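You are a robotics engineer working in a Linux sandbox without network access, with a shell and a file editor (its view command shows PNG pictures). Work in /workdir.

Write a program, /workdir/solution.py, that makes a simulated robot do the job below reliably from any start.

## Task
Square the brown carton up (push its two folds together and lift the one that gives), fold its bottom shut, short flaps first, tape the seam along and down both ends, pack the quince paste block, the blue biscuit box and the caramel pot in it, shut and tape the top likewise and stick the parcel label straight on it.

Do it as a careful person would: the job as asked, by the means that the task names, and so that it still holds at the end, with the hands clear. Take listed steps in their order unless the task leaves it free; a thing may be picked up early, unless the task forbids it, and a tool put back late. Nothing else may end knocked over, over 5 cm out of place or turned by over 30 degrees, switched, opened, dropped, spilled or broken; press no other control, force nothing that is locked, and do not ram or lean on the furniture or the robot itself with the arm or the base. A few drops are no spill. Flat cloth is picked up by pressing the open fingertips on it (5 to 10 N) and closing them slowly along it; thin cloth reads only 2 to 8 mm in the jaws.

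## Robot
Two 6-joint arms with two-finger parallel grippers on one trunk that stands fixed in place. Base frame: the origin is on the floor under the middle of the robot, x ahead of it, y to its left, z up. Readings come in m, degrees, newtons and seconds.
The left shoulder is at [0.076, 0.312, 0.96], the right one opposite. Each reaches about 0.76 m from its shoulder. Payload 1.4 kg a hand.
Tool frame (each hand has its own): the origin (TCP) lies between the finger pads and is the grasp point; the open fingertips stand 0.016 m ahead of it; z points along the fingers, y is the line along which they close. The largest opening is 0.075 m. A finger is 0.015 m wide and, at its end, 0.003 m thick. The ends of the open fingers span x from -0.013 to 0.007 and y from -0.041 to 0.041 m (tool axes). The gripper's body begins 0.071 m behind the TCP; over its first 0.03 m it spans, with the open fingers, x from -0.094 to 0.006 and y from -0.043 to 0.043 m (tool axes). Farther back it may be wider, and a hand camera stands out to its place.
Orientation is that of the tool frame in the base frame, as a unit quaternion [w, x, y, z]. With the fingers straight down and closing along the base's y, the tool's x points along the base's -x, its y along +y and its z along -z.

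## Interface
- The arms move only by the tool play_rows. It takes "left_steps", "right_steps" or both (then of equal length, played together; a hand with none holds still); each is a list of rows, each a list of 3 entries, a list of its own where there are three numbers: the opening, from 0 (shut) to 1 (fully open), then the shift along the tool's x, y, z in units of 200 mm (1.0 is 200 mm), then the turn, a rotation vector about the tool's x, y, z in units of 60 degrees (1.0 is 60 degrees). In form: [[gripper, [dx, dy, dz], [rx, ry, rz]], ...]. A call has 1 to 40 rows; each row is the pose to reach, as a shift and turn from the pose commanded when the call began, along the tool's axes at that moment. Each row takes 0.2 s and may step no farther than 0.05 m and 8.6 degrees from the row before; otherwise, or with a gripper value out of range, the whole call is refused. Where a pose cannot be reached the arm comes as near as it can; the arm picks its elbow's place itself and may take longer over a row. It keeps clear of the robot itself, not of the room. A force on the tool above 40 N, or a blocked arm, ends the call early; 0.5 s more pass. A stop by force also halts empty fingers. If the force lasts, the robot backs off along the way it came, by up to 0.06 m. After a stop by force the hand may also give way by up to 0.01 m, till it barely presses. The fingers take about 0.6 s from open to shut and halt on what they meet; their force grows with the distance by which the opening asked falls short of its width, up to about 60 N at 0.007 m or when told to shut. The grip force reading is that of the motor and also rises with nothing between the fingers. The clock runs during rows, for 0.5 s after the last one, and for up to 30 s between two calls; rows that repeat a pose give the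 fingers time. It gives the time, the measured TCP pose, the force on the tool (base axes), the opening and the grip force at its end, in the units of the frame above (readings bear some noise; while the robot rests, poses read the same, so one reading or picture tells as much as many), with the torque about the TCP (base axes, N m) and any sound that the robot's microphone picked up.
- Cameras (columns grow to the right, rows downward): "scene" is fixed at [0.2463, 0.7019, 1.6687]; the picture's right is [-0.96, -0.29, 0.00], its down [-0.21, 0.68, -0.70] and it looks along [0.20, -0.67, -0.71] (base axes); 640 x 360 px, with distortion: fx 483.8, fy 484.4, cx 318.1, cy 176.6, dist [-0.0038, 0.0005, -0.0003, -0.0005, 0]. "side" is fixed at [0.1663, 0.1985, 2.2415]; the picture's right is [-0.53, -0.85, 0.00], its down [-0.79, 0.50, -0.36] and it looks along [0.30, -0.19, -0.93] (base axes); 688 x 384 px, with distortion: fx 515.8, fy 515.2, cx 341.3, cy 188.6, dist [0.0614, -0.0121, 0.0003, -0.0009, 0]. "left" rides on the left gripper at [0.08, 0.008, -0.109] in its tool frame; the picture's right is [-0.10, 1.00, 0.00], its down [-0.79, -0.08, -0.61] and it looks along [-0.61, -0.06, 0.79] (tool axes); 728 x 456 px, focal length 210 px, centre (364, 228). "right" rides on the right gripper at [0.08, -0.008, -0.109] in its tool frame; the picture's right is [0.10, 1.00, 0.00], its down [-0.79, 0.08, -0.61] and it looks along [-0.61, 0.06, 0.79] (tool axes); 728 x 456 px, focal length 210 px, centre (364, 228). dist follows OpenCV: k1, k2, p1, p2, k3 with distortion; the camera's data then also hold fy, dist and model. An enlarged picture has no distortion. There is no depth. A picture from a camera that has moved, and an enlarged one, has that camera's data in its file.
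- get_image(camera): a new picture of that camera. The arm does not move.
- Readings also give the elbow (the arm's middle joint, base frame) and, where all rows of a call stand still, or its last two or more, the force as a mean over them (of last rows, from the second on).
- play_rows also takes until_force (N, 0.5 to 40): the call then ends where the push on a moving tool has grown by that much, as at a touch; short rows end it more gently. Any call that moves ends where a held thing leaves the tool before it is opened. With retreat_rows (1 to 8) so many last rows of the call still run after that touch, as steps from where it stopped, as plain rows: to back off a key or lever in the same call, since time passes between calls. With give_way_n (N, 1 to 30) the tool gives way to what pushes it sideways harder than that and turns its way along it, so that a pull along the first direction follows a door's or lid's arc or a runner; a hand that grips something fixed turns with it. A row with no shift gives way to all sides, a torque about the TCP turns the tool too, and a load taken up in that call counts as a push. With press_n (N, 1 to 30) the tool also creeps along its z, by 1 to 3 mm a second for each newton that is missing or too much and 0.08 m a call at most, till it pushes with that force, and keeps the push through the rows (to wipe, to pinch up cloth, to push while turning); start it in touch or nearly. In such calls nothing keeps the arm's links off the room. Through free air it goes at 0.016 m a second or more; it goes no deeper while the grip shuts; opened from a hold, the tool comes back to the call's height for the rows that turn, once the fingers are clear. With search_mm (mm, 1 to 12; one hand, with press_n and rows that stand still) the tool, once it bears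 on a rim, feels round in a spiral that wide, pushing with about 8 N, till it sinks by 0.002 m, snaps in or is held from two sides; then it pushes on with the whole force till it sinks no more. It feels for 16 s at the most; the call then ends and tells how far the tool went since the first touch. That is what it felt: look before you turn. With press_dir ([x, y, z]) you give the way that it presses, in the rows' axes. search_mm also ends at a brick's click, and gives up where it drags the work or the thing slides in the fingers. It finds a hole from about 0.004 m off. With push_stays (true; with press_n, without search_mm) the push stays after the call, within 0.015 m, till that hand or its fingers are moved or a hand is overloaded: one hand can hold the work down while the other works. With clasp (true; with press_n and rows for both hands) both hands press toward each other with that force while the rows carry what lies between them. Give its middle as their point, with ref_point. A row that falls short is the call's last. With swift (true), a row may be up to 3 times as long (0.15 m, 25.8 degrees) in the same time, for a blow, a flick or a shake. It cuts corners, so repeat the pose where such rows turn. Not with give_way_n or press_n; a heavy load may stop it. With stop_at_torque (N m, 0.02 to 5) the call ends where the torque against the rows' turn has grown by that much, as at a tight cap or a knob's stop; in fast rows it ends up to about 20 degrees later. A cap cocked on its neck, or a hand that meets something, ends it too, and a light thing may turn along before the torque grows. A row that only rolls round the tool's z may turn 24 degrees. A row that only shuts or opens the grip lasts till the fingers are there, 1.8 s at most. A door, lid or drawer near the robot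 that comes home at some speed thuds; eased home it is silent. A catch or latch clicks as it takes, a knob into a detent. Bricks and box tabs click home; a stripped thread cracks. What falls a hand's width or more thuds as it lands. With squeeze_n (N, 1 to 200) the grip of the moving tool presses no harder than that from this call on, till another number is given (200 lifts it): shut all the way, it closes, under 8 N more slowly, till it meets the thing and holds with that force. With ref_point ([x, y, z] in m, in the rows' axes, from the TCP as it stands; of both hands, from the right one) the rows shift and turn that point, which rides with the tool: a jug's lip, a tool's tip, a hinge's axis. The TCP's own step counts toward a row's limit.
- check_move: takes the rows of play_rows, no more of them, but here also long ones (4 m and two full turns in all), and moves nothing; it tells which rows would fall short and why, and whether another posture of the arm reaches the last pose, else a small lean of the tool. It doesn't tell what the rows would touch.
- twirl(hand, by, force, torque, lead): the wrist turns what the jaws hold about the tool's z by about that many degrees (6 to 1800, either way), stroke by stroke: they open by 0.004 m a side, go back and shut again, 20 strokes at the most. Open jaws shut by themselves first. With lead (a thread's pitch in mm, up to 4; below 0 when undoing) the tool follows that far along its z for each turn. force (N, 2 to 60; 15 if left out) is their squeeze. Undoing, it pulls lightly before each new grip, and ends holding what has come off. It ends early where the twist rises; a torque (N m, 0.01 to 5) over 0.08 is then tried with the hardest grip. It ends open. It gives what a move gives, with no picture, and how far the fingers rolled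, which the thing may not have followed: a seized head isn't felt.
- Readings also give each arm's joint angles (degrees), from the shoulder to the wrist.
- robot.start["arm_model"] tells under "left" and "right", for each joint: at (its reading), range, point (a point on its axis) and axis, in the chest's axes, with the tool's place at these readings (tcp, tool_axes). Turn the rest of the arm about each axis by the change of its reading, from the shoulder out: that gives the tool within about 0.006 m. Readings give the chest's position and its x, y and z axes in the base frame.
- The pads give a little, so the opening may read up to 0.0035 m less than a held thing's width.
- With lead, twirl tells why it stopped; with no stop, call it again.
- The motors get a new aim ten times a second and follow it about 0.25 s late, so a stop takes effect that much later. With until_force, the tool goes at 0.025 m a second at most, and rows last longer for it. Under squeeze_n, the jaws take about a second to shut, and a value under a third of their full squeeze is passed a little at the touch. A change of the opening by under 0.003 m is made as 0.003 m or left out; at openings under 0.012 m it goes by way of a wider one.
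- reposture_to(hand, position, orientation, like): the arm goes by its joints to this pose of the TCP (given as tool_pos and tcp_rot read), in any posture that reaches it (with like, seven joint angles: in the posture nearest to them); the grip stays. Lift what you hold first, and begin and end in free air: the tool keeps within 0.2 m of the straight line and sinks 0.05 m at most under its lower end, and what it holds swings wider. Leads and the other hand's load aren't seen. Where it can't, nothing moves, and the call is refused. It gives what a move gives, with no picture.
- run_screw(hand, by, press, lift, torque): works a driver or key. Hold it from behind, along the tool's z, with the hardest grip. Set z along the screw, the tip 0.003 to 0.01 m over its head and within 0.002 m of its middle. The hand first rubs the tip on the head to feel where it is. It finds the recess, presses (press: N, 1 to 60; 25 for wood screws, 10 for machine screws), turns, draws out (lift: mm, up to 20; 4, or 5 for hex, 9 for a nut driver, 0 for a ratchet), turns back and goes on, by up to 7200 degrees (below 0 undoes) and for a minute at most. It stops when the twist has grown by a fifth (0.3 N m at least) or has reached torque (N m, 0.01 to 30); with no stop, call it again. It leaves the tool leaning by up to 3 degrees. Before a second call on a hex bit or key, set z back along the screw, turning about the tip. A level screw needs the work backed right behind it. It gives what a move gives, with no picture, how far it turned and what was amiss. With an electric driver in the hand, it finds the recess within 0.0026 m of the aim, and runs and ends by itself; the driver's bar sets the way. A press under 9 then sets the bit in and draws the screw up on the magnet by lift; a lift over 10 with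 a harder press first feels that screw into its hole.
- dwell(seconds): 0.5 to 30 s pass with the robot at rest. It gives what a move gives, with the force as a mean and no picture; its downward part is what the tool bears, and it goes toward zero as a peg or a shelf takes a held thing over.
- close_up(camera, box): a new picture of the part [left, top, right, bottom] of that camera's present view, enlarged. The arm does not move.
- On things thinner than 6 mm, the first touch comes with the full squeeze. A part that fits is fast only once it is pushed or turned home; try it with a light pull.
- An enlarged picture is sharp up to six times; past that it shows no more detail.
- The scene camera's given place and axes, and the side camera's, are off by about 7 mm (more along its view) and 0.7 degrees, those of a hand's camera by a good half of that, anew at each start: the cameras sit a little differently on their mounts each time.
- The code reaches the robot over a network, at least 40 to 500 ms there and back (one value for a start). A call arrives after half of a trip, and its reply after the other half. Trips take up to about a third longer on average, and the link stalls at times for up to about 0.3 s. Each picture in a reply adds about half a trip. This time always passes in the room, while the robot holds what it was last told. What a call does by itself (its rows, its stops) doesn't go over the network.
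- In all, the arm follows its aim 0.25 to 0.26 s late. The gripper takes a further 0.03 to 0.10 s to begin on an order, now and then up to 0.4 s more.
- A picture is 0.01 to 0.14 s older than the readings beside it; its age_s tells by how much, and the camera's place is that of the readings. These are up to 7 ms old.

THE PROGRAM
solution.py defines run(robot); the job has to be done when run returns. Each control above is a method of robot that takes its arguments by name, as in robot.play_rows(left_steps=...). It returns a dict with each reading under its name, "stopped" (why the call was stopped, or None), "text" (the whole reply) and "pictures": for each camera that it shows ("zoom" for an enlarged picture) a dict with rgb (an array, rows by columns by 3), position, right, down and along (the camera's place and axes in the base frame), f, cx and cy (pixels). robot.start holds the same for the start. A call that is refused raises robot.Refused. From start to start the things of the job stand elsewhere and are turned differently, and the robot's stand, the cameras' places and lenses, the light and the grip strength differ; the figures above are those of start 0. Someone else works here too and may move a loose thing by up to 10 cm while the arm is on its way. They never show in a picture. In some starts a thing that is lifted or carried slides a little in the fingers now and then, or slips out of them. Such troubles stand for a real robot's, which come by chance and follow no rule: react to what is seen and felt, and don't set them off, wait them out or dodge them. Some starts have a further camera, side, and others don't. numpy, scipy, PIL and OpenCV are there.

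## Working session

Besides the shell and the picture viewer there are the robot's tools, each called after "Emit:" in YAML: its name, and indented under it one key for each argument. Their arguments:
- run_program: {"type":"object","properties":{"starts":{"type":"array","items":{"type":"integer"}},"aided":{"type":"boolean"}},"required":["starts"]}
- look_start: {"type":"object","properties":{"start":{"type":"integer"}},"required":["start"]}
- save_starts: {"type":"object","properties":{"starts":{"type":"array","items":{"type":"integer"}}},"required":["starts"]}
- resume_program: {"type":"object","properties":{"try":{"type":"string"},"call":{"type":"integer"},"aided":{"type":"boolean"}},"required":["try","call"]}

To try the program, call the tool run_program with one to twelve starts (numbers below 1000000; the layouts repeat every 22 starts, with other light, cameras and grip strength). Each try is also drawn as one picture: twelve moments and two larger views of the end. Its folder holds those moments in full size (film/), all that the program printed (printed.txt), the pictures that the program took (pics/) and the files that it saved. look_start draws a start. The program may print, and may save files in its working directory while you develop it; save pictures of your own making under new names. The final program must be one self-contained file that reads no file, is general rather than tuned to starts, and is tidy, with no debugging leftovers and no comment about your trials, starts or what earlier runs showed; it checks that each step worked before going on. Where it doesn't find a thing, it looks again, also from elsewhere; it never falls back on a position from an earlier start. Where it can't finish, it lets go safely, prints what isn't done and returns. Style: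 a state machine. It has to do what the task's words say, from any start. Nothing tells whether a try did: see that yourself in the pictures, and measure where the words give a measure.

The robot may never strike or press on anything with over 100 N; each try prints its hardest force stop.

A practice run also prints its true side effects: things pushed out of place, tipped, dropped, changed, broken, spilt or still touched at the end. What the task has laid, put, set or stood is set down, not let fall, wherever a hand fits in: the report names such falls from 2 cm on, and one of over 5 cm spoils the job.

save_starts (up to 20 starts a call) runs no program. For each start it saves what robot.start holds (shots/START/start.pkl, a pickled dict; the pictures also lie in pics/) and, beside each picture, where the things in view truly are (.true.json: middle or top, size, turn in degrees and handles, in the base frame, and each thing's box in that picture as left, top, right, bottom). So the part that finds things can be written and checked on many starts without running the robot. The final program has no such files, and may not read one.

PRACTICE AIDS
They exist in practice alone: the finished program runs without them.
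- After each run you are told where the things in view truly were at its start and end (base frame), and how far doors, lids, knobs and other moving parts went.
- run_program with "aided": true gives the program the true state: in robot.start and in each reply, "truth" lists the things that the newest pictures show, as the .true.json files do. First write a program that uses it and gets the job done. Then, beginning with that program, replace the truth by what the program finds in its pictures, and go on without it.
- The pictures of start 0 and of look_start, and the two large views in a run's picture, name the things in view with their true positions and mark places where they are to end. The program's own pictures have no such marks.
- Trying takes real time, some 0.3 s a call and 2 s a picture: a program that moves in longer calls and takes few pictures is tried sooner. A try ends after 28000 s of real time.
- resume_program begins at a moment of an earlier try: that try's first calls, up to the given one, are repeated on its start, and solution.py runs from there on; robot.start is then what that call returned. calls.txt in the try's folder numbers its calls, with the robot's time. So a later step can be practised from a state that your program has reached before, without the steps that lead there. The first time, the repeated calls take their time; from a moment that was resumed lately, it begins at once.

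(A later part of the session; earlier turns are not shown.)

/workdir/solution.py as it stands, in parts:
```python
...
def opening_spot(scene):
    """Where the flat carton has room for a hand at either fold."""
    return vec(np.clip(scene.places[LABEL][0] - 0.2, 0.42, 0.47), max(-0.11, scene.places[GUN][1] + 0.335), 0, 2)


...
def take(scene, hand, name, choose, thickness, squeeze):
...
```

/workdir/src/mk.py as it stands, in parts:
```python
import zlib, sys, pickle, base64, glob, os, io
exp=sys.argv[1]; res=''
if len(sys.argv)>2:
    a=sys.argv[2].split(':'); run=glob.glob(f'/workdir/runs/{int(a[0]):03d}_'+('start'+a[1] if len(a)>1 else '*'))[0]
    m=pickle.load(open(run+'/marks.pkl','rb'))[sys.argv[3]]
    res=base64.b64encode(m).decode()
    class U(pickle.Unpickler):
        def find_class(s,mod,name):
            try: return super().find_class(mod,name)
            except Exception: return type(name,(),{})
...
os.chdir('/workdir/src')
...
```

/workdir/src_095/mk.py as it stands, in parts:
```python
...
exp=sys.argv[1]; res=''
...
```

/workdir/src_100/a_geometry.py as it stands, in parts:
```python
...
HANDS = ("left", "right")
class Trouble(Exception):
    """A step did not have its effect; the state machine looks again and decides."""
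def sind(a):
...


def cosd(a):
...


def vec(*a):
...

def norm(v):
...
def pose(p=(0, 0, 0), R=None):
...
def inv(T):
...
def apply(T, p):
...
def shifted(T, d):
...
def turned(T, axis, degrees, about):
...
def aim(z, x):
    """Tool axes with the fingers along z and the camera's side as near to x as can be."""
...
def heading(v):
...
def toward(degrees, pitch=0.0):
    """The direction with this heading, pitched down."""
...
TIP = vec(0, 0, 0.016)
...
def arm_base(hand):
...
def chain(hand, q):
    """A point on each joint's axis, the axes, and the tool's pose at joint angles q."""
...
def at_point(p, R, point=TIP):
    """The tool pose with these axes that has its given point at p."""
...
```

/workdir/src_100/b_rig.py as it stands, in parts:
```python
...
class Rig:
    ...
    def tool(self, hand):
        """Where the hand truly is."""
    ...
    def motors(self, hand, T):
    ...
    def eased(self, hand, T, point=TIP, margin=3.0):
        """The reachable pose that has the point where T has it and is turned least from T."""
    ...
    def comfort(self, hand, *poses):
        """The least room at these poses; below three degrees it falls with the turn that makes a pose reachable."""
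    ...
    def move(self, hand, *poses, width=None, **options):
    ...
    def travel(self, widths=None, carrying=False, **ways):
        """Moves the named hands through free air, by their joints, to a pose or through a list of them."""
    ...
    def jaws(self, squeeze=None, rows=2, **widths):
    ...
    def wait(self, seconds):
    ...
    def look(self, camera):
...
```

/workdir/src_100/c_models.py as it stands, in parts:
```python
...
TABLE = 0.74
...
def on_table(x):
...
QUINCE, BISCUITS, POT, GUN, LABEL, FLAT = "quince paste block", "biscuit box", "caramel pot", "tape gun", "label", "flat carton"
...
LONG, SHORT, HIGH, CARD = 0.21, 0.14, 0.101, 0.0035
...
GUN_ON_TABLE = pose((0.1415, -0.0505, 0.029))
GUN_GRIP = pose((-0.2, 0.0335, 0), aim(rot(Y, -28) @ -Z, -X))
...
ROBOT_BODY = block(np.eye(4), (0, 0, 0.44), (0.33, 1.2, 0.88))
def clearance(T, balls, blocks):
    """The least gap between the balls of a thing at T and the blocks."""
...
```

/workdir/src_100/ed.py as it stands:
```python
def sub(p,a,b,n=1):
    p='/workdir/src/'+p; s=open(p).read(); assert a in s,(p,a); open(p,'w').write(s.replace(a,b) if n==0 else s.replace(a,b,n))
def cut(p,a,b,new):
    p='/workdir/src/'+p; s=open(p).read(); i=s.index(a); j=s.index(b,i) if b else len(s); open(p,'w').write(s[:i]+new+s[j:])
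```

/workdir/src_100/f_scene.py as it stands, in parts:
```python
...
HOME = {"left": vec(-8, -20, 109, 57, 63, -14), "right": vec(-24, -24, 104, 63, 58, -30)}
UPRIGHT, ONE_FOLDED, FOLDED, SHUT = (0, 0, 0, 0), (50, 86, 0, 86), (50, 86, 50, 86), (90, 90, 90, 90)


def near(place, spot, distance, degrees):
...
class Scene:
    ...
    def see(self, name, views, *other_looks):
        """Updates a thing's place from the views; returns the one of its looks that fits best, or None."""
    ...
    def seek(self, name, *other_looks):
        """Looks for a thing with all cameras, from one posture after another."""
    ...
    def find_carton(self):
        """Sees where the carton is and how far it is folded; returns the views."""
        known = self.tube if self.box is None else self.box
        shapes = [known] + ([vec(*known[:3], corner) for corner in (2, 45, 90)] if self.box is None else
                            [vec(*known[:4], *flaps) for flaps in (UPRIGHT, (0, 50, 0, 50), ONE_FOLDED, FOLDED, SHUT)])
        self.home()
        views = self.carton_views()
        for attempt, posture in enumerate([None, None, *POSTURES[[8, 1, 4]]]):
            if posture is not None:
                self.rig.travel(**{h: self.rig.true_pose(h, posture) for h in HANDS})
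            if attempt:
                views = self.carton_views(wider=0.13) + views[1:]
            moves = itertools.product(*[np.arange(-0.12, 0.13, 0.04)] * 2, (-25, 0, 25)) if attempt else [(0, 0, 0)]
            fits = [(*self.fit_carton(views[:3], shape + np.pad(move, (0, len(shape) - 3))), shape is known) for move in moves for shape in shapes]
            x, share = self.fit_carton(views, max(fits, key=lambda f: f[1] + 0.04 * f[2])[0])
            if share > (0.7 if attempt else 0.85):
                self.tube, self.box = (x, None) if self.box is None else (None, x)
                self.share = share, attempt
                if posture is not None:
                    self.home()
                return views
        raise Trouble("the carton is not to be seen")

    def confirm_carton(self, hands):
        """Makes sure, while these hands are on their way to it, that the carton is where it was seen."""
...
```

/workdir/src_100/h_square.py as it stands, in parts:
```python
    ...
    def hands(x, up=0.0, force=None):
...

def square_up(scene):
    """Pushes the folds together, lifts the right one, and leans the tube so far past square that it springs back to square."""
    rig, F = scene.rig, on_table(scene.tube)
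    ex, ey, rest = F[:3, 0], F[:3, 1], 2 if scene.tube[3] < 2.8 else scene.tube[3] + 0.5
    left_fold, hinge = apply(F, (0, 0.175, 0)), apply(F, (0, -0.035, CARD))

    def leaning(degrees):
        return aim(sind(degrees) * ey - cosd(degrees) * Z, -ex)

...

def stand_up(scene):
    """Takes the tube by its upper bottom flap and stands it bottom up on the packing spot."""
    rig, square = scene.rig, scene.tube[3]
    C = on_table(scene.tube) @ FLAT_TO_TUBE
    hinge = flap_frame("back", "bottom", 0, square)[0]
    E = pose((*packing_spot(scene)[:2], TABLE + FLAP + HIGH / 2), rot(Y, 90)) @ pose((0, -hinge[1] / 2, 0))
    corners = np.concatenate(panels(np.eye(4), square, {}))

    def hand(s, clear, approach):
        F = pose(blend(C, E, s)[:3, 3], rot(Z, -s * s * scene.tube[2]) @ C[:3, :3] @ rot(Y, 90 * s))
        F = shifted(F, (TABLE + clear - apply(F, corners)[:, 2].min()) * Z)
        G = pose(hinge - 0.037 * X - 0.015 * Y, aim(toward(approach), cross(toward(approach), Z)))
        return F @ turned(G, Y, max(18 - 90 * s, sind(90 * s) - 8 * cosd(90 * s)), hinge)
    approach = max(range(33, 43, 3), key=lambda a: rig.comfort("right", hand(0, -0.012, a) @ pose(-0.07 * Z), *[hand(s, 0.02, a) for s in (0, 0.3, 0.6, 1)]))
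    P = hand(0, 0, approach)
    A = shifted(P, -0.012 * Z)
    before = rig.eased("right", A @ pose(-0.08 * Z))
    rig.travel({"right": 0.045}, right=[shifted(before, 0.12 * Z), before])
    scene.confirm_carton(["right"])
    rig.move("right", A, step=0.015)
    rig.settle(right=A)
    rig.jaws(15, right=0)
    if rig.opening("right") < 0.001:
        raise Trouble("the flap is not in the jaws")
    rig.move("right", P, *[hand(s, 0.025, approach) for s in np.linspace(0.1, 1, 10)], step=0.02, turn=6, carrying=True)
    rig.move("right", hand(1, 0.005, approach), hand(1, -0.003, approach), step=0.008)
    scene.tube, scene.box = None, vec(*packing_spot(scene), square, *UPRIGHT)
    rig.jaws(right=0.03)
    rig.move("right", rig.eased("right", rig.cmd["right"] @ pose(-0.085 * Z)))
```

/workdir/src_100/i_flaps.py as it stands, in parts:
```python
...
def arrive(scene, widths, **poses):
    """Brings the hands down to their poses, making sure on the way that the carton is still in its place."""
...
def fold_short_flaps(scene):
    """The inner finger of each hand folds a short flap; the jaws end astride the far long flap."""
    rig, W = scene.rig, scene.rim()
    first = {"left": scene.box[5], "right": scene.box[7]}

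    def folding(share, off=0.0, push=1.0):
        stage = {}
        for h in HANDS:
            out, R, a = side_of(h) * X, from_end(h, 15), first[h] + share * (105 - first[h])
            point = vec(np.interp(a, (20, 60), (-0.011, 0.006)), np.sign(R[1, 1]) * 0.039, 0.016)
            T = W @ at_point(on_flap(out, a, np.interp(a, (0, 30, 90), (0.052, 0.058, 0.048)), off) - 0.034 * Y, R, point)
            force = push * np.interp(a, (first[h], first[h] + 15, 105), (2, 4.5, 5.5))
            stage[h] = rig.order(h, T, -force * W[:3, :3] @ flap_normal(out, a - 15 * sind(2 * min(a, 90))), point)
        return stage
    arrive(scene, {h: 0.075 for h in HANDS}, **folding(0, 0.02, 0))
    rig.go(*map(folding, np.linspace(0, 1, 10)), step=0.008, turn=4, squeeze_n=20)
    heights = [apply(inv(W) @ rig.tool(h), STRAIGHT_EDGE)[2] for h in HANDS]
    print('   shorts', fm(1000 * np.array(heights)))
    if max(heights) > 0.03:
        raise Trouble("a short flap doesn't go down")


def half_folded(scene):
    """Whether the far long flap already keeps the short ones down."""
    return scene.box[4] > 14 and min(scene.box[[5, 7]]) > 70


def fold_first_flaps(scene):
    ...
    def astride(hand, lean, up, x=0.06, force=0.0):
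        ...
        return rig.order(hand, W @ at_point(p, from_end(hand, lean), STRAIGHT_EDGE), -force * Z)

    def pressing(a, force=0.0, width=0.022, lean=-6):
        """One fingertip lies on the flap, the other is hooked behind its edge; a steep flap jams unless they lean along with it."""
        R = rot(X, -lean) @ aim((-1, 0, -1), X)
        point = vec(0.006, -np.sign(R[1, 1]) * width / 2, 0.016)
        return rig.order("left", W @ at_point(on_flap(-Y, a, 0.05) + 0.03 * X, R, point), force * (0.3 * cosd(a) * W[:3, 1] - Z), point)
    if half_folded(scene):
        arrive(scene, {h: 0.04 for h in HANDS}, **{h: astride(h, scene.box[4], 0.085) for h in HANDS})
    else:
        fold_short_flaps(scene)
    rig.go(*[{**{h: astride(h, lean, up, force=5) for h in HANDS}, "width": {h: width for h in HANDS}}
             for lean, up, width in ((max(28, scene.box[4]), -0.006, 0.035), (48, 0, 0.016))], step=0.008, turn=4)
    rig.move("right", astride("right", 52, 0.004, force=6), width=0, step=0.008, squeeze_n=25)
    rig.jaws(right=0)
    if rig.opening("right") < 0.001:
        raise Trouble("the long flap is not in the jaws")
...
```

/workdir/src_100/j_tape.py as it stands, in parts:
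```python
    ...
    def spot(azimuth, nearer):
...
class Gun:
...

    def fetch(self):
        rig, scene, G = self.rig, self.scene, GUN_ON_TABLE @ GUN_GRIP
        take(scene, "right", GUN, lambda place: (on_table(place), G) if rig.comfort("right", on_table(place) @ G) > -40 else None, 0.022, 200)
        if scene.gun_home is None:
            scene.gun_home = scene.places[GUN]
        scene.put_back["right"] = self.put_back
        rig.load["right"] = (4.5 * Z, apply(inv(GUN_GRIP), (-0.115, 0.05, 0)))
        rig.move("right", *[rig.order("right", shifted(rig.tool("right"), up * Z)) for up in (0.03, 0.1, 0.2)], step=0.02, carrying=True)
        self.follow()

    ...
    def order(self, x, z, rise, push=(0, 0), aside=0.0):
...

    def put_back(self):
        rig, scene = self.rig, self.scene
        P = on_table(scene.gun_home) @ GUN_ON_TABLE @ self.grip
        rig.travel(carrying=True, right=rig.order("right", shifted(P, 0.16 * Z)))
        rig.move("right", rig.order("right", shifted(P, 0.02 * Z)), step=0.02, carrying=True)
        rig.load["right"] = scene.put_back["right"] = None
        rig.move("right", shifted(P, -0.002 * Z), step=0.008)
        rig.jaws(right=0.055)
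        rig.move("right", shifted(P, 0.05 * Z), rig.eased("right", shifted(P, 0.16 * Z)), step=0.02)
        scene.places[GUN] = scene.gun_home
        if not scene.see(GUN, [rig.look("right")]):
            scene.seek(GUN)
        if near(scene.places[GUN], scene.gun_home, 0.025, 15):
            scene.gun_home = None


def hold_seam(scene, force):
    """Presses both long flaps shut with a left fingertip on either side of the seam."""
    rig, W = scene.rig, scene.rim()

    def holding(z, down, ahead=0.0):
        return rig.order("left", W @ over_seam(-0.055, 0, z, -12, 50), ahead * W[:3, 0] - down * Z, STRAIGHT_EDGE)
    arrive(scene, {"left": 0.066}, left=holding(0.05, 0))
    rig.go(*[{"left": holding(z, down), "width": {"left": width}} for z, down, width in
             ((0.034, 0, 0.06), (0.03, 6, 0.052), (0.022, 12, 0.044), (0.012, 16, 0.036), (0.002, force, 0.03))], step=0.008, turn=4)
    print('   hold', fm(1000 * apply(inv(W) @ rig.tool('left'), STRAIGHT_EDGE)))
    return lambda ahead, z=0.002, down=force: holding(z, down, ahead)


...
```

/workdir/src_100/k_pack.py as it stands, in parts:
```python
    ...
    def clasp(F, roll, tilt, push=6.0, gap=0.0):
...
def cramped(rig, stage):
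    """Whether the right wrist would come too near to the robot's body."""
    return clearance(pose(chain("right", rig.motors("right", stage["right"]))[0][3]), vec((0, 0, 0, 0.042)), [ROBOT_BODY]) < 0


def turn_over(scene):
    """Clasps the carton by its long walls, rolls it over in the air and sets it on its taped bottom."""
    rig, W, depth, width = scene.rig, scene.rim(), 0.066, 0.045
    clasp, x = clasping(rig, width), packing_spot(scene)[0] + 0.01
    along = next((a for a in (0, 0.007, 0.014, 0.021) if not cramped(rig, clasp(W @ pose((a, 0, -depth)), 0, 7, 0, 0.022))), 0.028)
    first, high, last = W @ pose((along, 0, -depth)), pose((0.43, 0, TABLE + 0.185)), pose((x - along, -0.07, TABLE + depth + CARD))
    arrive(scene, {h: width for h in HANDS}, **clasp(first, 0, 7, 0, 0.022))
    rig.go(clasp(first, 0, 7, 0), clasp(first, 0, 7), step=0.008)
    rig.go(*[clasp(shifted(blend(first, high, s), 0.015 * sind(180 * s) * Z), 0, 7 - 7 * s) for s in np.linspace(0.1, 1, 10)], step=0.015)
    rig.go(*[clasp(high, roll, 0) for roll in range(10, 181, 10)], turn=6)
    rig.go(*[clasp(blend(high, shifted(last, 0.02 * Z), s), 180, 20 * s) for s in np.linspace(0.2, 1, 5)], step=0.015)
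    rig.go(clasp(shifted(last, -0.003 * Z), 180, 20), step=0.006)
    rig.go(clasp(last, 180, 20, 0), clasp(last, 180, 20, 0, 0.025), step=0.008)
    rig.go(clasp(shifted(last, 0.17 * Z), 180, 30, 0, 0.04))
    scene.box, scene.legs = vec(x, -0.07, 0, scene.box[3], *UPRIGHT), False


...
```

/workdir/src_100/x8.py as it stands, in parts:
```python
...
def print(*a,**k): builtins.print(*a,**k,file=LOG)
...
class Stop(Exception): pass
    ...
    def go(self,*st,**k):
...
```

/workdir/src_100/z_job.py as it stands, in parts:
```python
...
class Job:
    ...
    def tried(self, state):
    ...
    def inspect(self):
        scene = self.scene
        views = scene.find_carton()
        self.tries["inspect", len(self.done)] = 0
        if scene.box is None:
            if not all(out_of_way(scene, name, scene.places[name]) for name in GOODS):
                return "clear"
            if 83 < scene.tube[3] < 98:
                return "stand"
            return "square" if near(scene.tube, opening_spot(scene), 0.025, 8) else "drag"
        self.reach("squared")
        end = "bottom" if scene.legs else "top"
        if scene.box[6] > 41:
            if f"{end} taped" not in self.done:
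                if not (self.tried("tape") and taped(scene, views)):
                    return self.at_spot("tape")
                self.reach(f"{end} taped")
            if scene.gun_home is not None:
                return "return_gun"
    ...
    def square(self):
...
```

```bash
cd /workdir/src; cat > /tmp/e1.py <<'E'
from ed import *
cut('h_square.py','def square_up(scene):','def stand_up(scene):','''class Folds:
    """The lying carton between the hands: the left one stems its left fold, the right one works the right fold."""

    def __init__(self, scene):
        F = on_table(scene.tube)
        self.scene, self.rig, self.ex, self.ey = scene, scene.rig, F[:3, 0], F[:3, 1]
        self.rest = 2 if scene.tube[3] < 2.8 else scene.tube[3] + 0.5
        self.hinge = apply(F, (0, -0.035, CARD))
        self.left = at_point(apply(F, (0, 0.178, 0)), self.leaning(-36), vec(0, 0.003, 0.016))

    def leaning(self, degrees):
        return aim(sind(degrees) * self.ey - cosd(degrees) * Z, -self.ex)

    def corner(self, a):
        return self.hinge + SHORT * (sind(a) * Z - cosd(a) * self.ey)

    def on_top(self, width):
        """From the corner to the upper fingertip, which lies on the top wall while the lower one is behind the corner."""
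        return min(0.037, 1.24 * width) * self.ey + CARD * Z

    def notch(self, a, width):
        return at_point(self.corner(a) + self.on_top(width), self.leaning(np.interp(a, (95, 135), (36, 8))), vec(0, width / 2, 0.016))

    def between(self, right, ahead, down):
        return {"left": self.rig.order("left", self.left, -ahead * self.ey - 4 * Z), "right": self.rig.order("right", right, ahead * self.ey - down * Z)}

    def pushing(self, a, width, ahead, down):
        return {**self.between(self.notch(a, width), ahead, down), "width": {"right": width}}

    def held_fold(self):
        return apply(self.rig.tool("left"), (0, 0.003, 0.016)) - 0.003 * self.ey

    def follow(self):
        self.hinge = self.hinge + self.ey * ((self.held_fold() - self.hinge) @ self.ey - LONG)

    def reached(self, width):
        """The corner's angle, from the length of the diagonal between the hands."""
        span = apply(self.rig.tool("right"), (0, width / 2, 0.016)) - self.on_top(width) - self.held_fold()
        return math.degrees(math.acos(np.clip(((span @ self.ey) ** 2 + span[2] ** 2 - LONG ** 2 - SHORT ** 2) / (2 * LONG * SHORT), -1, 1)))

    def touch_down(self, right, width):
        """Sets the hands down beside the folds; returns the right one's pose at the height that it has felt."""
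        rig = self.rig

        def beside(up):
            return {"left": shifted(self.left, 0.02 * self.ey + up * Z), "right": shifted(right, -0.02 * self.ey + up * Z)}
        rig.travel({"left": 0, "right": width}, **{h: [rig.eased(h, beside(up)[h]) for up in (0.05 + 0.1 * sind(self.rest), 0.05)] for h in HANDS})
        self.scene.confirm_carton(HANDS)
        rig.go(*map(beside, np.linspace(0.01, -0.008, 7)), step=0.012)
        self.left, right = (shifted(T, (rig.tool(h) - T)[2, 3] * Z) for h, T in zip(HANDS, (self.left, right)))
        return right

    def lift(self):
        """Pushes the folds of the flat carton together and lifts the right one, which gives."""
        rig, fold = self.rig, self.corner(self.rest)
        narrow = (fold[2] + 0.001 - TABLE) / sind(36) - 0.006   # one finger slides on the table, the other meets the fold
        right = self.touch_down(at_point(fold + 0.002 * self.ey, self.leaning(36), vec(0, narrow / 2 + 0.003, 0.016)), narrow)

        def lifting(push, up, down=-0.5):
            return self.between(shifted(right, up * Z + (SHORT - math.sqrt(SHORT ** 2 - up ** 2)) * self.ey), push, down)

        def apart():
            return norm(apply(rig.tool("right"), TIP) - self.held_fold())
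        rig.go(lifting(2, 0, 3), lifting(7, 0, 3), step=0.006)
        self.left, right = (shifted(T, apply(rig.tool(h), TIP) - apply(T, TIP)) for h, T in zip(HANDS, (self.left, right)))
        flat = apart()
        print('   flat %.1f' % (1000 * flat))
        for push in (15, 20, 25):
            rig.go(lifting(9, 0.001), lifting(push, 0.006), lifting(push, 0.014), step=0.005)
            rig.go(lifting(push, 0.026), lifting(push - 3, 0.04), step=0.004)
            print('   gave %.1f' % (1000 * (flat - apart())))
            if flat - apart() > 0.0025:
                break
        if not 0.0025 < flat - apart() < 0.035:
            rig.go(lifting(4, 0), lifting(0, 0), step=0.008)
            raise Trouble("the folds don't give")
        rig.go(lifting(9, 0.06), lifting(7, 0.08), self.pushing(48, narrow, 6, 1.5), step=0.006)
        print('   lifted %.0f' % self.reached(narrow))
        if not 25 < self.reached(narrow) < 56:
            raise Trouble("the tube doesn't open between the hands")

    def take_up(self):
        """Takes a tube that is partly open between the hands and slides it back to the opening spot."""
        width, back = np.interp(self.rest, (54, 82), (0.028, 0.041)), (opening_spot(self.scene) - self.scene.tube)[1] * self.ey
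        push = np.interp(self.rest, (10, 48, 82), (10, 6, 3))
        self.touch_down(shifted(self.notch(self.rest, width), 0.008 * Z), width)
        self.rig.go(self.pushing(self.rest, width, push, 0), step=0.006)
        self.left, self.hinge = shifted(self.left, back), self.hinge + back
        self.rig.go(self.pushing(max(self.rest, 48), width, min(push, 6), 1.5), step=0.006)

    def pass_square(self):
        self.follow()
        stages = ((54, 0.028, 6, 3), (70, 0.035, 5, 3.5), (82, 0.041, 4.5, 5))
        self.rig.go(*[self.pushing(*stage) for stage in stages if stage[0] > self.rest - 6], step=0.008)
        print('   85: %.0f' % self.reached(0.041))
        self.left = turned(self.left, self.ex, -9, apply(self.left, TIP))
        for ahead in (5, 6.5, 8, 10):
            self.rig.go(self.pushing(101, 0.05, ahead, 1.2 * ahead), step=0.008, widths={"right": 0.05})
            print('   101: %.0f' % self.reached(0.05))
            if self.reached(0.05) > 96:
                return self.follow()
        raise Trouble("the tube doesn't go past square")

    def lean_over(self):
        """The left hand makes room and the right one presses the tube over for a while."""
        rig, ey = self.rig, self.ey

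        def pressing(a, down, ahead=0.0):
            return rig.order("right", self.notch(a, 0.075), ahead * ey - down * Z)
        rig.go(self.pushing(101, 0.05, 3, 15), step=0.01)
        rig.move("left", *[shifted(rig.tool("left"), aside * ey + up * Z) for aside, up in ((0.02, 0.015), (0.06, 0.06), (0.08, 0.16))])
        rig.move("right", *[pressing(a, np.interp(a, (95, 110, 140), (15, 11, 6)), np.interp(a, (95, 110), (3, 0))) for a in np.linspace(105, 138, 6)],
                 step=0.01, width=0.075)
        rig.wait(20)
        rig.move("right", *[pressing(a, 3) for a in np.linspace(130, 92, 6)], shifted(pressing(92, 0), 0.06 * Z), step=0.01)


def lies_flat(scene):
    return scene.tube[3] < 8


def square_up(scene):
    """Opens the carton and leans it so far past square that it springs back to square."""
    folds = Folds(scene)
    if lies_flat(scene):
        folds.lift()
    else:
        folds.take_up()
    folds.pass_square()
    folds.lean_over()
    scene.tube = vec(*scene.tube[:3], 90)


''')
sub('h_square.py',"""        self.left, self.hinge = shifted(self.left, back), self.hinge + back
""","""        self.left, self.hinge = shifted(self.left, back), self.hinge + back
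        self.scene.tube[:2] += back[:2]
""")
sub('z_job.py','''            if 83 < scene.tube[3] < 98:
                return "stand"
            return "square" if near(scene.tube, opening_spot(scene), 0.025, 8) else "drag"
''','''            if scene.tube[3] > (86 if self.tried("square") < 3 else 78):
                return "stand"
            return "square" if near(scene.tube, opening_spot(scene), *((0.025, 8) if lies_flat(scene) else (0.15, 20))) else "drag"
''')
# flaps
sub('f_scene.py','''UPRIGHT, ONE_FOLDED, FOLDED, SHUT = (0, 0, 0, 0), (50, 86, 0, 86), (50, 86, 50, 86), (90, 90, 90, 90)
''','''UPRIGHT, ONE_FOLDED, FOLDED, SHUT = (0, 0, 0, 0), (50, 86, 0, 86), (50, 86, 50, 86), (90, 90, 90, 90)
FLAP_STATES = (UPRIGHT, (0, 60, 0, 60), (22, 80, 0, 84), ONE_FOLDED, FOLDED, SHUT)
''')
sub('f_scene.py','''[vec(*known[:4], *flaps) for flaps in (UPRIGHT, (0, 50, 0, 50), ONE_FOLDED, FOLDED, SHUT)])''',
 '''[vec(*known[:4], *flaps) for flaps in FLAP_STATES if abs(flaps[1] - known[5::2].mean()) < 45])''')
sub('i_flaps.py','''    rig.go(*map(folding, np.linspace(0, 1, 10)), step=0.008, turn=4, squeeze_n=20)
''','''    scene.box[[5, 7]] = 30
    rig.go(*map(folding, np.linspace(0, 1, 10)), step=0.008, turn=4, squeeze_n=20)
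''')
sub('i_flaps.py','''        raise Trouble("a short flap doesn't go down")
''','''        raise Trouble("a short flap doesn't go down")
    scene.box[[5, 7]] = 84
''')
sub('i_flaps.py','''    """Whether the far long flap already keeps the short ones down."""
    return scene.box[4] > 14 and min(scene.box[[5, 7]]) > 70''','''    """Whether the short flaps have been folded already."""
    return min(scene.box[[5, 7]]) > 45''')
sub('i_flaps.py','''        arrive(scene, {h: 0.04 for h in HANDS}, **{h: astride(h, scene.box[4], 0.085) for h in HANDS})''',
'''        arrive(scene, {h: 0.06 for h in HANDS}, **{h: astride(h, max(12, scene.box[4]), 0.085) for h in HANDS})''')
# turn
sub('k_pack.py','''    return clearance(pose(chain("right", rig.motors("right", stage["right"]))[0][3]), vec((0, 0, 0, 0.042)), [ROBOT_BODY]) < 0''',
'''    wrist = chain("right", rig.motors("right", stage["right"]))[0][3] + rig.shift["right"] * X
    return clearance(pose(wrist), vec((0, 0, 0, 0.045)), [ROBOT_BODY]) < 0''')
sub('k_pack.py','''    along = next((a for a in (0, 0.007, 0.014, 0.021) if not cramped(rig, clasp(W @ pose((a, 0, -depth)), 0, 7, 0, 0.022))), 0.028)
''','''    holds = ((0, 7), (0.007, 7), (0.014, 7), (0.021, 7), (0.025, 11), (0.028, 15), (0.028, 20))
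    along, tilt = next(((a, t) for a, t in holds if not cramped(rig, clasp(W @ pose((a, 0, -depth)), 0, t, 0, 0.022))), holds[-1])
''')
sub('k_pack.py','''**clasp(first, 0, 7, 0, 0.022))
    rig.go(clasp(first, 0, 7, 0), clasp(first, 0, 7), step=0.008)''','''**clasp(first, 0, tilt, 0, 0.022))
    rig.go(clasp(first, 0, tilt, 0), clasp(first, 0, tilt), step=0.008)''')
sub('k_pack.py','0, 7 - 7 * s)','0, tilt * (1 - s))')
# gun
sub('j_tape.py','''    def fetch(self):
        rig, scene, G = self.rig, self.scene, GUN_ON_TABLE @ GUN_GRIP
        take(scene, "right", GUN, lambda place: (on_table(place), G) if rig.comfort("right", on_table(place) @ G) > -40 else None, 0.022, 200)
        if scene.gun_home is None:
            scene.gun_home = scene.places[GUN]
''','''    def within_reach(self, place):
        """This place or, if the arm can't take the gun there with the proper grip, one nearer to the shoulder."""
        way = toward(heading(arm_base("right") - place))
        places = [place + distance * way for distance in np.arange(0, 0.25, 0.01)]
        return next((x for x in places if self.rig.comfort("right", on_table(x) @ GUN_ON_TABLE @ GUN_GRIP) > (-21 if x is places[0] else 0)), place)

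    def grasp(self, goal=None):
        """Takes the handle as nearly with the proper grip as the arm can where the gun lies, or else at its goal."""
        def choose(place):
            S = on_table(place if goal is None else goal)
            return on_table(place), inv(S) @ self.rig.eased("right", S @ GUN_ON_TABLE @ GUN_GRIP)
        return take(self.scene, "right", GUN, choose, 0.022, 200)[1]

    def leave(self, place, G):
        """Lowers or slides the gun to a place, lets go of it and sees how it lies."""
        rig, scene, P = self.rig, self.scene, on_table(place) @ G
        rig.move("right", shifted(P, -0.002 * Z), step=0.008)
        rig.jaws(right=0.055)
        rig.move("right", shifted(P, 0.05 * Z), rig.eased("right", shifted(P, 0.16 * Z)), step=0.02)
        scene.places[GUN] = place
        if not scene.see(GUN, [rig.look("right")]):
            scene.seek(GUN)

    def fetch(self):
        rig, scene = self.rig, self.scene
        G, place = self.grasp(), scene.places[GUN]
        if scene.gun_home is None:
            scene.gun_home = place
        if not near(self.within_reach(place), place, 0.005, 1):
            self.leave(self.within_reach(place), G)
            self.grasp()
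''')
cut('j_tape.py','    def put_back(self):','def hold_seam','''    def put_back(self):
        rig, scene, home = self.rig, self.scene, self.scene.gun_home
        place, G = self.within_reach(home), GUN_ON_TABLE @ self.grip
        rig.travel(carrying=True, right=rig.order("right", shifted(on_table(place) @ G, 0.16 * Z)))
        rig.move("right", rig.order("right", shifted(on_table(place) @ G, 0.02 * Z)), step=0.02, carrying=True)
        rig.load["right"] = scene.put_back["right"] = None
        self.leave(place, G)
        if not near(place, home, 0.005, 1):
            self.leave(home, self.grasp(home))
        if near(scene.places[GUN], home, 0.025, 15):
            scene.gun_home = None


''')
E
PYTHONPATH=. python3 /tmp/e1.py; grep -n "def heading" -A2 a_geometry.py; python3 mk.py x8.py; timeout 500 python3 fake.py 0 2>&1 | tail -3; TRACE=square,INSPECT STOP=place,spread,first_flaps python3 mk.py x8.py 100:57 drag115; cut -c1-200 ../runs/100_start57/log.txt | sed -n 1,40p
```

```text
107:def heading(v):
108-    return math.degrees(math.atan2(v[1], v[0]))
109-
   label (0.0,0.0,0.0) 0.89
The job is done.

try 100_start57 call 115
   B(605,278,66)e(-5,3,0) Q(357,185,3)e(-4,3,1) C(445,361,0)e(-5,3,-0)
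MARK clear37 t51
   carry q (530,365,-90) 0.02
   grip q (-0,1,-3) 0.86 T(4,10,1)tilt0
   carry b (520,260,180) 0.02
   grip b (3,1,6) 0.74 T(-2,5,8)tilt2
   C(445,361,0)e(-5,3,-0) Q(537,366,-90)e(-5,2,-0) B(515,259,180)e(-9,3,0)
   tube (471,-148,0,2) e (-4,2,0,-0) tilt0 a0.98
MARK drag86 t128
   confirm (-2,-0,-0) 0.97
   tube (468,-127,1,2) e (-4,2,0,0) tilt0 a0.98
MARK square95 t144
   confirm (-2,0,-0) 0.94
   flat 356.4
   gave 4.0
   lifted 45
   85: 86
   101: 103
   tube (459,-12,1,83) e (-3,1,0,1) tilt0 a0.94
MARK drag115 t206
   confirm (-0,10,0) 0.46
   tube (464,-23,-2,23) e (-4,3,0,0) tilt0 a0.93
MARK drag124 t223
   confirm (-1,1,-0) 0.88
   tube (464,-107,1,21) e (-4,2,-0,0) tilt0 a0.91
MARK square133 t240
   confirm (-2,-1,-0) 0.92
   flat 330.9
   gave 81.2

   at trouble L p(450,41,757) e(0,-24,17) 5.3d F(0,-3,3) o0.4 | R p(460,-284,804) e(-1,8,5) 2.2d F(-1,0,-0) o74.9
 T: sq22.1  p(460,-105,819) x(1.00,0.09,0.00) y(-0.09,0.99,-0.05)
square: the folds don't give
   tube (462,-182,5,35) e (-3,2,0,-0) tilt0 a0.93
MARK drag156 t284
   confirm (-1,0,0) 0.94
   [161 play_rows] stopped in row 8 (right hand): the force on the tool passed its limit at 40 N (the readings are from after the stop)

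   at trouble L p(446,-47,773) e(0,0,-0) 0.0d F(1,-1,0) o0.0 | R p(468,-285,772) e(0,-0,0) 0.0d F(0,0,2) o0.0
 T: sq2.4  p(458,-101,816) x(0.99,0.10,0.00) y(-0.10,0.99,0.02)
```

Emit:
resume_program:
  try: "100_start57"
  call: 115
  aided: true

```text
start 57: the program ran to its end; ended at 296 s after 37 calls; force stops 0; side effects: none; picture: runs/103_start57/film.png
truly, at the start (base frame, m): brown carton middle [0.475, -0.08, 0.742], turned -90.0 degrees; quince paste block middle [0.361, 0.182, 0.758], turned -178.0 degrees; brown carton inside top [0.43, -0.08, 0.813], turned -90.0 degrees; blue biscuit box middle [0.61, 0.275, 0.761], turned -114.0 degrees; caramel pot middle [0.45, 0.358, 0.764], turned 125.0 degrees; parcel label middle [0.665, 0.11, 0.815], turned -90.0 degrees; brown carton left bottom flap middle [0.393, -0.045, 0.748], turned to 0.0 degrees (shut 90.0, open 0.0); brown carton front bottom flap middle [0.389, -0.08, 0.742], turned to 0.0 degrees (shut 90.0, open 0.0); brown carton back bottom flap middle [0.389, -0.22, 0.751], turned to 0.0 degrees (shut 90.0, open 0.0); brown carton left wall middle [0.475, -0.045, 0.748], turned to 2.0 degrees (shut 90.0, open 0.0); brown carton right bottom flap middle [0.393, -0.255, 0.744], turned to -0.0 degrees (shut 90.0, open 0.0); brown carton back wall middle [0.475, -0.22, 0.751], turned to 178.0 degrees (shut 90.0, open 0.0); brown carton right wall middle [0.475, -0.255, 0.744], turned to 2.0 degrees (shut 90.0, open 0.0); brown carton left top flap middle [0.557, -0.045, 0.748], turned to 0.0 degrees (shut 90.0, open 0.0); brown carton front top flap middle [0.561, -0.08, 0.742], turned to 0.0 degrees (shut 90.0, open 0.0); brown carton back top flap middle [0.561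, -0.22, 0.751], turned to 0.0 degrees (shut 90.0, open 0.0)
truly, at the end (base frame, m): brown carton middle [0.357, 0.008, 0.861], turned -90.0 degrees; quince paste block middle [0.542, 0.364, 0.758], turned -90.0 degrees; brown carton inside top [0.428, 0.007, 0.906], turned -90.0 degrees; blue biscuit box middle [0.524, 0.256, 0.761], turned -180.0 degrees; caramel pot middle [0.45, 0.358, 0.764], turned 125.0 degrees; parcel label middle [0.665, 0.11, 0.815], turned -90.0 degrees; brown carton left bottom flap middle [0.429, 0.114, 0.944], turned to -0.1 degrees (shut 90.0, open 0.0); brown carton left wall middle [0.429, 0.114, 0.861], turned to 89.9 degrees (shut 90.0, open 0.0); brown carton front bottom flap middle [0.357, 0.008, 0.948], turned to 0.2 degrees (shut 90.0, open 0.0); brown carton right bottom flap middle [0.428, -0.1, 0.944], turned to -0.0 degrees (shut 90.0, open 0.0); brown carton back bottom flap middle [0.5, 0.007, 0.948], turned to 0.1 degrees (shut 90.0, open 0.0); brown carton left top flap middle [0.429, 0.113, 0.779], turned to 1.3 degrees (shut 90.0, open 0.0); brown carton right wall middle [0.428, -0.1, 0.861], turned to 89.9 degrees (shut 90.0, open 0.0); brown carton back wall middle [0.5, 0.007, 0.861], turned to 90.1 degrees (shut 90.0, open 0.0); brown carton front top flap middle [0.357, 0.008, 0.775], turned to 1.3 degrees (shut 90.0, open 0.0); brown carton right top flap middle [0.428, -0.1, 0.779], turned to -0.0 degrees (shut 90.0, open 0.0)
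truly, parts that move: brown carton left bottom flap turns from 90 (shut) to 0 (open) degrees: 0 at the start, -0.1 to 0 on the way, -0.1 at the end; brown carton front bottom flap turns from 90 (shut) to 0 (open) degrees: 0 at the start, 0 to 0.3 on the way, 0.2 at the end; brown carton back bottom flap turns from 90 (shut) to 0 (open) degrees: 0 at the start, -11.9 to 0.1 on the way, 0.1 at the end; brown carton left wall turns from 90 (shut) to 0 (open) degrees: 2 at the start, 2 to 135 on the way, 89.9 at the end; brown carton right bottom flap turns from 90 (shut) to 0 (open) degrees: -0 at the start, -0 to -0 on the way, -0 at the end; brown carton back wall turns from 90 (shut) to 0 (open) degrees: 178 at the start, 45 to 178 on the way, 90.1 at the end; brown carton right wall turns from 90 (shut) to 0 (open) degrees: 2 at the start, 2 to 135 on the way, 89.9 at the end; brown carton left top flap turns from 90 (shut) to 0 (open) degrees: 0 at the start, 0 to 4.2 on the way, 1.3 at the end
square stand
['squared']
```

```bash
cd /workdir; cut -c1-200 $(ls -d runs/*_start57 | tail -1)/log.txt | head -50; cd src; TRACE=square,INSPECT STOP=stand python3 mk.py x8.py 100:57 square133
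```

```text
   tube (459,-12,1,83) e (-3,1,-0,1) tilt0 a0.95
MARK square119 t209
  @120 lf (459,162,-0) yaw1 sq82 tilt0 rz143 l (1,23,55) r (-4,4,43) o41 (-0,1,1) (2,0,2) lean -36 36
   confirm (-1,1,-0) 0.74
  @124 lf (459,162,-0) yaw1 sq82 tilt0 rz143 l (2,19,7) r (-3,3,-5) o41 (-3,-1,4) (-1,0,0) lean -37 36
  @125 lf (457,159,0) yaw1 sq91 tilt0 rz144 l (1,7,4) r (-4,16,-4) o41 (1,5,4) (3,0,0) lean -36 38
  @126 lf (460,67,0) yaw1 sq92 tilt0 rz144 l (1,8,4) r (-3,13,-6) o41 (-1,3,0) (5,0,0) lean -35 39
  @127 lf (459,61,0) yaw1 sq95 tilt0 rz143 l (1,8,4) r (-4,14,-6) o41 (-5,4,3) (-3,-1,3) lean -35 38
   85: 89
  @128 lf (459,58,1) yaw1 sq112 tilt0 rz133 l (1,8,4) r (-4,12,-7) o52 (-0,3,1) (-1,-2,2) lean -44 33
   101: 107
  @129 lf (459,57,1) yaw1 sq114 tilt0 rz132 l (1,10,4) r (-2,8,-6) o50 (1,4,3) (0,2,11) lean -44 33
  @130 lf (459,57,0) yaw0 sq114 tilt0 rz131 l (-3,86,160) r (-2,8,-6) o50 (-1,-0,-2) (0,1,9) lean -44 33
  @131 lf (462,59,-0) yaw0 sq135 tilt0 rz102 l (-6,83,160) r (-4,-6,3) o75 (0,-0,-1) (-6,-8,8) lean -44 7
  @133 lf (462,60,0) yaw0 sq92 tilt0 rz144 l (-6,83,159) r (-1,12,36) o75 (-1,0,-1) (-1,-0,-1) lean -44 35
   tube (458,-114,0,93) e (-4,1,-0,1) tilt0 a0.94
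MARK stand137 t265
   confirm (0,0,-0) 0.90
   box (428,7,90,90,0,-0,0,-0) e (-3,2,0,-0,1,-1,-1,0)  a0.94
MARK first_flaps152 t294
try 100_start57 call 133
```

Emit:
resume_program:
  try: "100_start57"
  call: 133
  aided: true

```text
start 57: the program ran to its end; ended at 301 s after 22 calls; force stops 0; side effects: none; picture: runs/104_start57/film.png
truly, at the start (base frame, m): brown carton middle [0.475, -0.08, 0.742], turned -90.0 degrees; quince paste block middle [0.361, 0.182, 0.758], turned -178.0 degrees; brown carton inside top [0.43, -0.08, 0.813], turned -90.0 degrees; blue biscuit box middle [0.61, 0.275, 0.761], turned -114.0 degrees; caramel pot middle [0.45, 0.358, 0.764], turned 125.0 degrees; parcel label middle [0.665, 0.11, 0.815], turned -90.0 degrees; brown carton left bottom flap middle [0.393, -0.045, 0.748], turned to 0.0 degrees (shut 90.0, open 0.0); brown carton front bottom flap middle [0.389, -0.08, 0.742], turned to 0.0 degrees (shut 90.0, open 0.0); brown carton back bottom flap middle [0.389, -0.22, 0.751], turned to 0.0 degrees (shut 90.0, open 0.0); brown carton left wall middle [0.475, -0.045, 0.748], turned to 2.0 degrees (shut 90.0, open 0.0); brown carton right bottom flap middle [0.393, -0.255, 0.744], turned to -0.0 degrees (shut 90.0, open 0.0); brown carton back wall middle [0.475, -0.22, 0.751], turned to 178.0 degrees (shut 90.0, open 0.0); brown carton right wall middle [0.475, -0.255, 0.744], turned to 2.0 degrees (shut 90.0, open 0.0); brown carton left top flap middle [0.557, -0.045, 0.748], turned to 0.0 degrees (shut 90.0, open 0.0); brown carton front top flap middle [0.561, -0.08, 0.742], turned to 0.0 degrees (shut 90.0, open 0.0); brown carton back top flap middle [0.561, -0.22, 0.751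], turned to 0.0 degrees (shut 90.0, open 0.0)
truly, at the end (base frame, m): brown carton middle [0.469, -0.041, 0.742], turned -90.0 degrees; quince paste block middle [0.542, 0.364, 0.758], turned -90.0 degrees; blue biscuit box middle [0.524, 0.256, 0.761], turned -180.0 degrees; caramel pot middle [0.45, 0.358, 0.764], turned 125.0 degrees; parcel label middle [0.665, 0.11, 0.815], turned -90.0 degrees; brown carton left bottom flap middle [0.385, 0.068, 0.814], turned to -0.1 degrees (shut 90.0, open 0.0); brown carton right bottom flap middle [0.387, -0.146, 0.814], turned to -0.0 degrees (shut 90.0, open 0.0); brown carton left wall middle [0.468, 0.068, 0.814], turned to 92.1 degrees (shut 90.0, open 0.0); brown carton back bottom flap middle [0.382, -0.037, 0.885], turned to 0.1 degrees (shut 90.0, open 0.0); brown carton right wall middle [0.469, -0.145, 0.814], turned to 92.1 degrees (shut 90.0, open 0.0); brown carton back wall middle [0.469, -0.036, 0.885], turned to 87.9 degrees (shut 90.0, open 0.0); brown carton left top flap middle [0.55, 0.068, 0.814], turned to 1.1 degrees (shut 90.0, open 0.0); red tape gun middle [0.514, -0.466, 0.769], turned 10.0 degrees; brown carton right top flap middle [0.552, -0.145, 0.814], turned to -0.0 degrees (shut 90.0, open 0.0); brown carton back top flap middle [0.555, -0.035, 0.885], turned to -0.2 degrees (shut 90.0, open 0.0)
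truly, parts that move: brown carton left bottom flap turns from 90 (shut) to 0 (open) degrees: 0 at the start, -0.1 to 0 on the way, -0.1 at the end; brown carton front bottom flap turns from 90 (shut) to 0 (open) degrees: 0 at the start, 0 to 0.2 on the way, 0.2 at the end; brown carton back bottom flap turns from 90 (shut) to 0 (open) degrees: 0 at the start, 0 to 0.1 on the way, 0.1 at the end; brown carton left wall turns from 90 (shut) to 0 (open) degrees: 2 at the start, 2 to 135 on the way, 92.1 at the end; brown carton right bottom flap turns from 90 (shut) to 0 (open) degrees: -0 at the start, -0 to -0 on the way, -0 at the end; brown carton back wall turns from 90 (shut) to 0 (open) degrees: 178 at the start, 45 to 178 on the way, 87.9 at the end; brown carton right wall turns from 90 (shut) to 0 (open) degrees: 2 at the start, 2 to 135 on the way, 92.1 at the end; brown carton left top flap turns from 90 (shut) to 0 (open) degrees: 0 at the start, 0 to 3.6 on the way, 1.1 at the end
square
[]
```

```bash
cd /workdir; cut -c1-200 $(ls -d runs/*_start57 | tail -1)/log.txt | head -50; grep -h "MARK\|trouble\|box (" runs/100_start68/log.txt | cut -c1-150 | tail -12; cd src; STOP=pack,flare,place python3 mk.py x8.py 100:75 tape208
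```

```text
   tube (465,-107,1,21) e (-4,2,0,0) tilt0 a0.92
MARK square137 t242
  @138 lf (467,66,0) yaw1 sq21 tilt0 rz54 l (0,22,55) r (-1,6,57) o28 (2,1,2) (2,-1,1) lean -36 36
   confirm (-1,0,-0) 0.91
  @142 lf (467,66,0) yaw1 sq21 tilt0 rz54 l (-3,22,4) r (-3,4,-1) o28 (-1,1,3) (-4,2,0) lean -36 36
  @143 lf (468,68,0) yaw0 sq27 tilt0 rz68 l (-6,4,4) r (-5,22,-3) o29 (-6,11,4) (1,-9,4) lean -36 39
  @144 lf (468,67,1) yaw1 sq52 tilt0 rz113 l (-5,5,4) r (-6,22,-2) o29 (-3,8,5) (-1,-5,3) lean -35 39
  @145 lf (468,65,3) yaw1 sq91 tilt1 rz144 l (-5,7,2) r (-6,16,-6) o41 (-1,5,6) (1,-2,4) lean -35 39
   85: 85
  @146 lf (468,64,4) yaw0 sq111 tilt1 rz135 l (-5,6,0) r (-8,12,-7) o52 (0,4,2) (-0,-2,3) lean -43 34
   101: 105
  @147 lf (468,64,4) yaw0 sq112 tilt1 rz134 l (-5,6,1) r (-6,11,-5) o50 (0,5,6) (-2,1,10) lean -44 34
  @148 lf (468,63,0) yaw0 sq111 tilt0 rz134 l (-5,87,159) r (-6,10,-6) o50 (-3,0,-1) (-0,1,10) lean -43 34
  @149 lf (468,63,-0) yaw0 sq135 tilt0 rz102 l (-5,87,159) r (-8,-5,3) o74 (0,-0,-1) (-1,-3,10) lean -43 7
  @151 lf (468,64,0) yaw0 sq92 tilt0 rz144 l (-5,86,158) r (-4,11,37) o75 (-0,-1,-0) (1,-0,-1) lean -43 36
   tube (465,-110,0,93) e (-4,1,-0,1) tilt0 a0.93
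MARK stand155 t300
MARK first_flaps280 t496
   box (408,98,78,90,22,82,-1,81) e (-3,1,0,1,-15,-78,-1,-83)  a0.86
MARK place308 t551
   box (425,8,89,90,22,82,-1,81) e (-3,2,0,1,-16,-77,-0,-82)  a0.87
MARK spread322 t593
   at trouble L p(450,31,1152) e(-0,-0,0) 0.0d F(1,0,1) o0.0 | R p(383,-17,1082) e(0,0,-0) 0.0d F(1,1,1) o0.0
   box (425,8,89,90,22,82,-1,81) e (-3,3,0,-0,0,-72,1,-77)  a0.88
MARK first_flaps337 t617
   box (426,4,91,93,50,85,-1,89) e (-4,3,0,-0,-0,1,4,-3)  a0.90
MARK second_flap360 t669
   box (449,-192,-12,91,50,88,52,88) e (-2,2,0,-0,2,-1,2,-1)  a0.93
MARK tape384 t723
try 100_start75 call 208
```

Emit:
resume_program:
  try: "100_start75"
  call: 208
  aided: true

```text
start 75: the program ran to its end; ended at 890 s after 296 calls; force stops 0; side effects: none; picture: runs/105_start75/film.png
truly, at the start (base frame, m): brown carton middle [0.526, -0.291, 0.742], turned -65.0 degrees; quince paste block middle [0.567, -0.072, 0.758], turned 159.0 degrees; brown carton inside top [0.485, -0.31, 0.813], turned -65.0 degrees; blue biscuit box middle [0.532, 0.201, 0.761], turned -177.0 degrees; caramel pot middle [0.506, 0.053, 0.764], turned 170.0 degrees; parcel label middle [0.722, 0.013, 0.815], turned -65.0 degrees; brown carton left bottom flap middle [0.436, -0.294, 0.748], turned to 0.0 degrees (shut 90.0, open 0.0); brown carton front bottom flap middle [0.448, -0.328, 0.742], turned to 0.0 degrees (shut 90.0, open 0.0); brown carton left wall middle [0.511, -0.259, 0.748], turned to 2.0 degrees (shut 90.0, open 0.0); brown carton left top flap middle [0.585, -0.224, 0.748], turned to 0.0 degrees (shut 90.0, open 0.0); brown carton back bottom flap middle [0.507, -0.454, 0.751], turned to 0.0 degrees (shut 90.0, open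 0.0); brown carton front top flap middle [0.604, -0.254, 0.742], turned to 0.0 degrees (shut 90.0, open 0.0); brown carton back wall middle [0.585, -0.418, 0.751], turned to 178.0 degrees (shut 90.0, open 0.0); brown carton right bottom flap middle [0.526, -0.484, 0.744], turned to -0.0 degrees (shut 90.0, open 0.0); brown carton right wall middle [0.6, -0.45, 0.744], turned to 2.0 degrees (shut 90.0, open 0.0); brown carton back top flap middle [0.663, -0.381, 0.751], turned to 0.0 degrees (shut 90.0, open 0.0)
truly, at the end (base frame, m): brown carton middle [0.45, 0.005, 0.849], turned -92.0 degrees; quince paste block middle [0.719, 0.261, 0.758], turned -180.0 degrees; brown carton inside top [0.493, -0.068, 0.849], turned -92.0 degrees; blue biscuit box middle [0.544, 0.26, 0.761], turned -180.0 degrees; caramel pot middle [0.435, 0.259, 0.764], turned -56.0 degrees; parcel label middle [0.722, 0.013, 0.815], turned -65.0 degrees; brown carton right top flap middle [0.366, -0.064, 0.955], turned to 0.0 degrees (shut 90.0, open 0.0); brown carton back top flap middle [0.359, -0.136, 0.848], turned to -0.1 degrees (shut 90.0, open 0.0); brown carton right wall middle [0.448, -0.067, 0.955], turned to 89.9 degrees (shut 90.0, open 0.0); brown carton front top flap middle [0.364, 0.007, 0.849], turned to 1.1 degrees (shut 90.0, open 0.0); brown carton back wall middle [0.446, -0.139, 0.848], turned to 90.1 degrees (shut 90.0, open 0.0); brown carton back bottom flap middle [0.497, -0.105, 0.849], turned to 90.2 degrees (shut 90.0, open 0.0); brown carton front bottom flap middle [0.5, -0.032, 0.849], turned to 90.2 degrees (shut 90.0, open 0.0); brown carton left top flap middle [0.366, -0.064, 0.742], turned to 1.0 degrees (shut 90.0, open 0.0)
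truly, parts that move: brown carton left bottom flap turns from 90 (shut) to 0 (open) degrees: 0 at the start, 0 to 118 on the way, 89.9 at the end; brown carton front bottom flap turns from 90 (shut) to 0 (open) degrees: 0 at the start, 0 to 90.3 on the way, 90.2 at the end; brown carton left wall turns from 90 (shut) to 0 (open) degrees: 2 at the start, 2 to 135 on the way, 89.9 at the end; brown carton left top flap turns from 90 (shut) to 0 (open) degrees: 0 at the start, 0 to 3.3 on the way, 1 at the end; brown carton back bottom flap turns from 90 (shut) to 0 (open) degrees: 0 at the start, -11.5 to 90.4 on the way, 90.2 at the end; brown carton front top flap turns from 90 (shut) to 0 (open) degrees: 0 at the start, -0.6 to 4.6 on the way, 1.1 at the end; brown carton back wall turns from 90 (shut) to 0 (open) degrees: 178 at the start, 45 to 178 on the way, 90.1 at the end; brown carton right bottom flap turns from 90 (shut) to 0 (open) degrees: -0 at the start, -0 to 117 on the way, 89.9 at the end
tape turn !349[the carton is not to be seen] !378[the carton is not to be seen] !407[the carton is not to be seen] !436[the carton is not to be seen] !465[the carton is not to be seen] !494[the carton is not to be seen]
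['squared', 'bottom taped']
```

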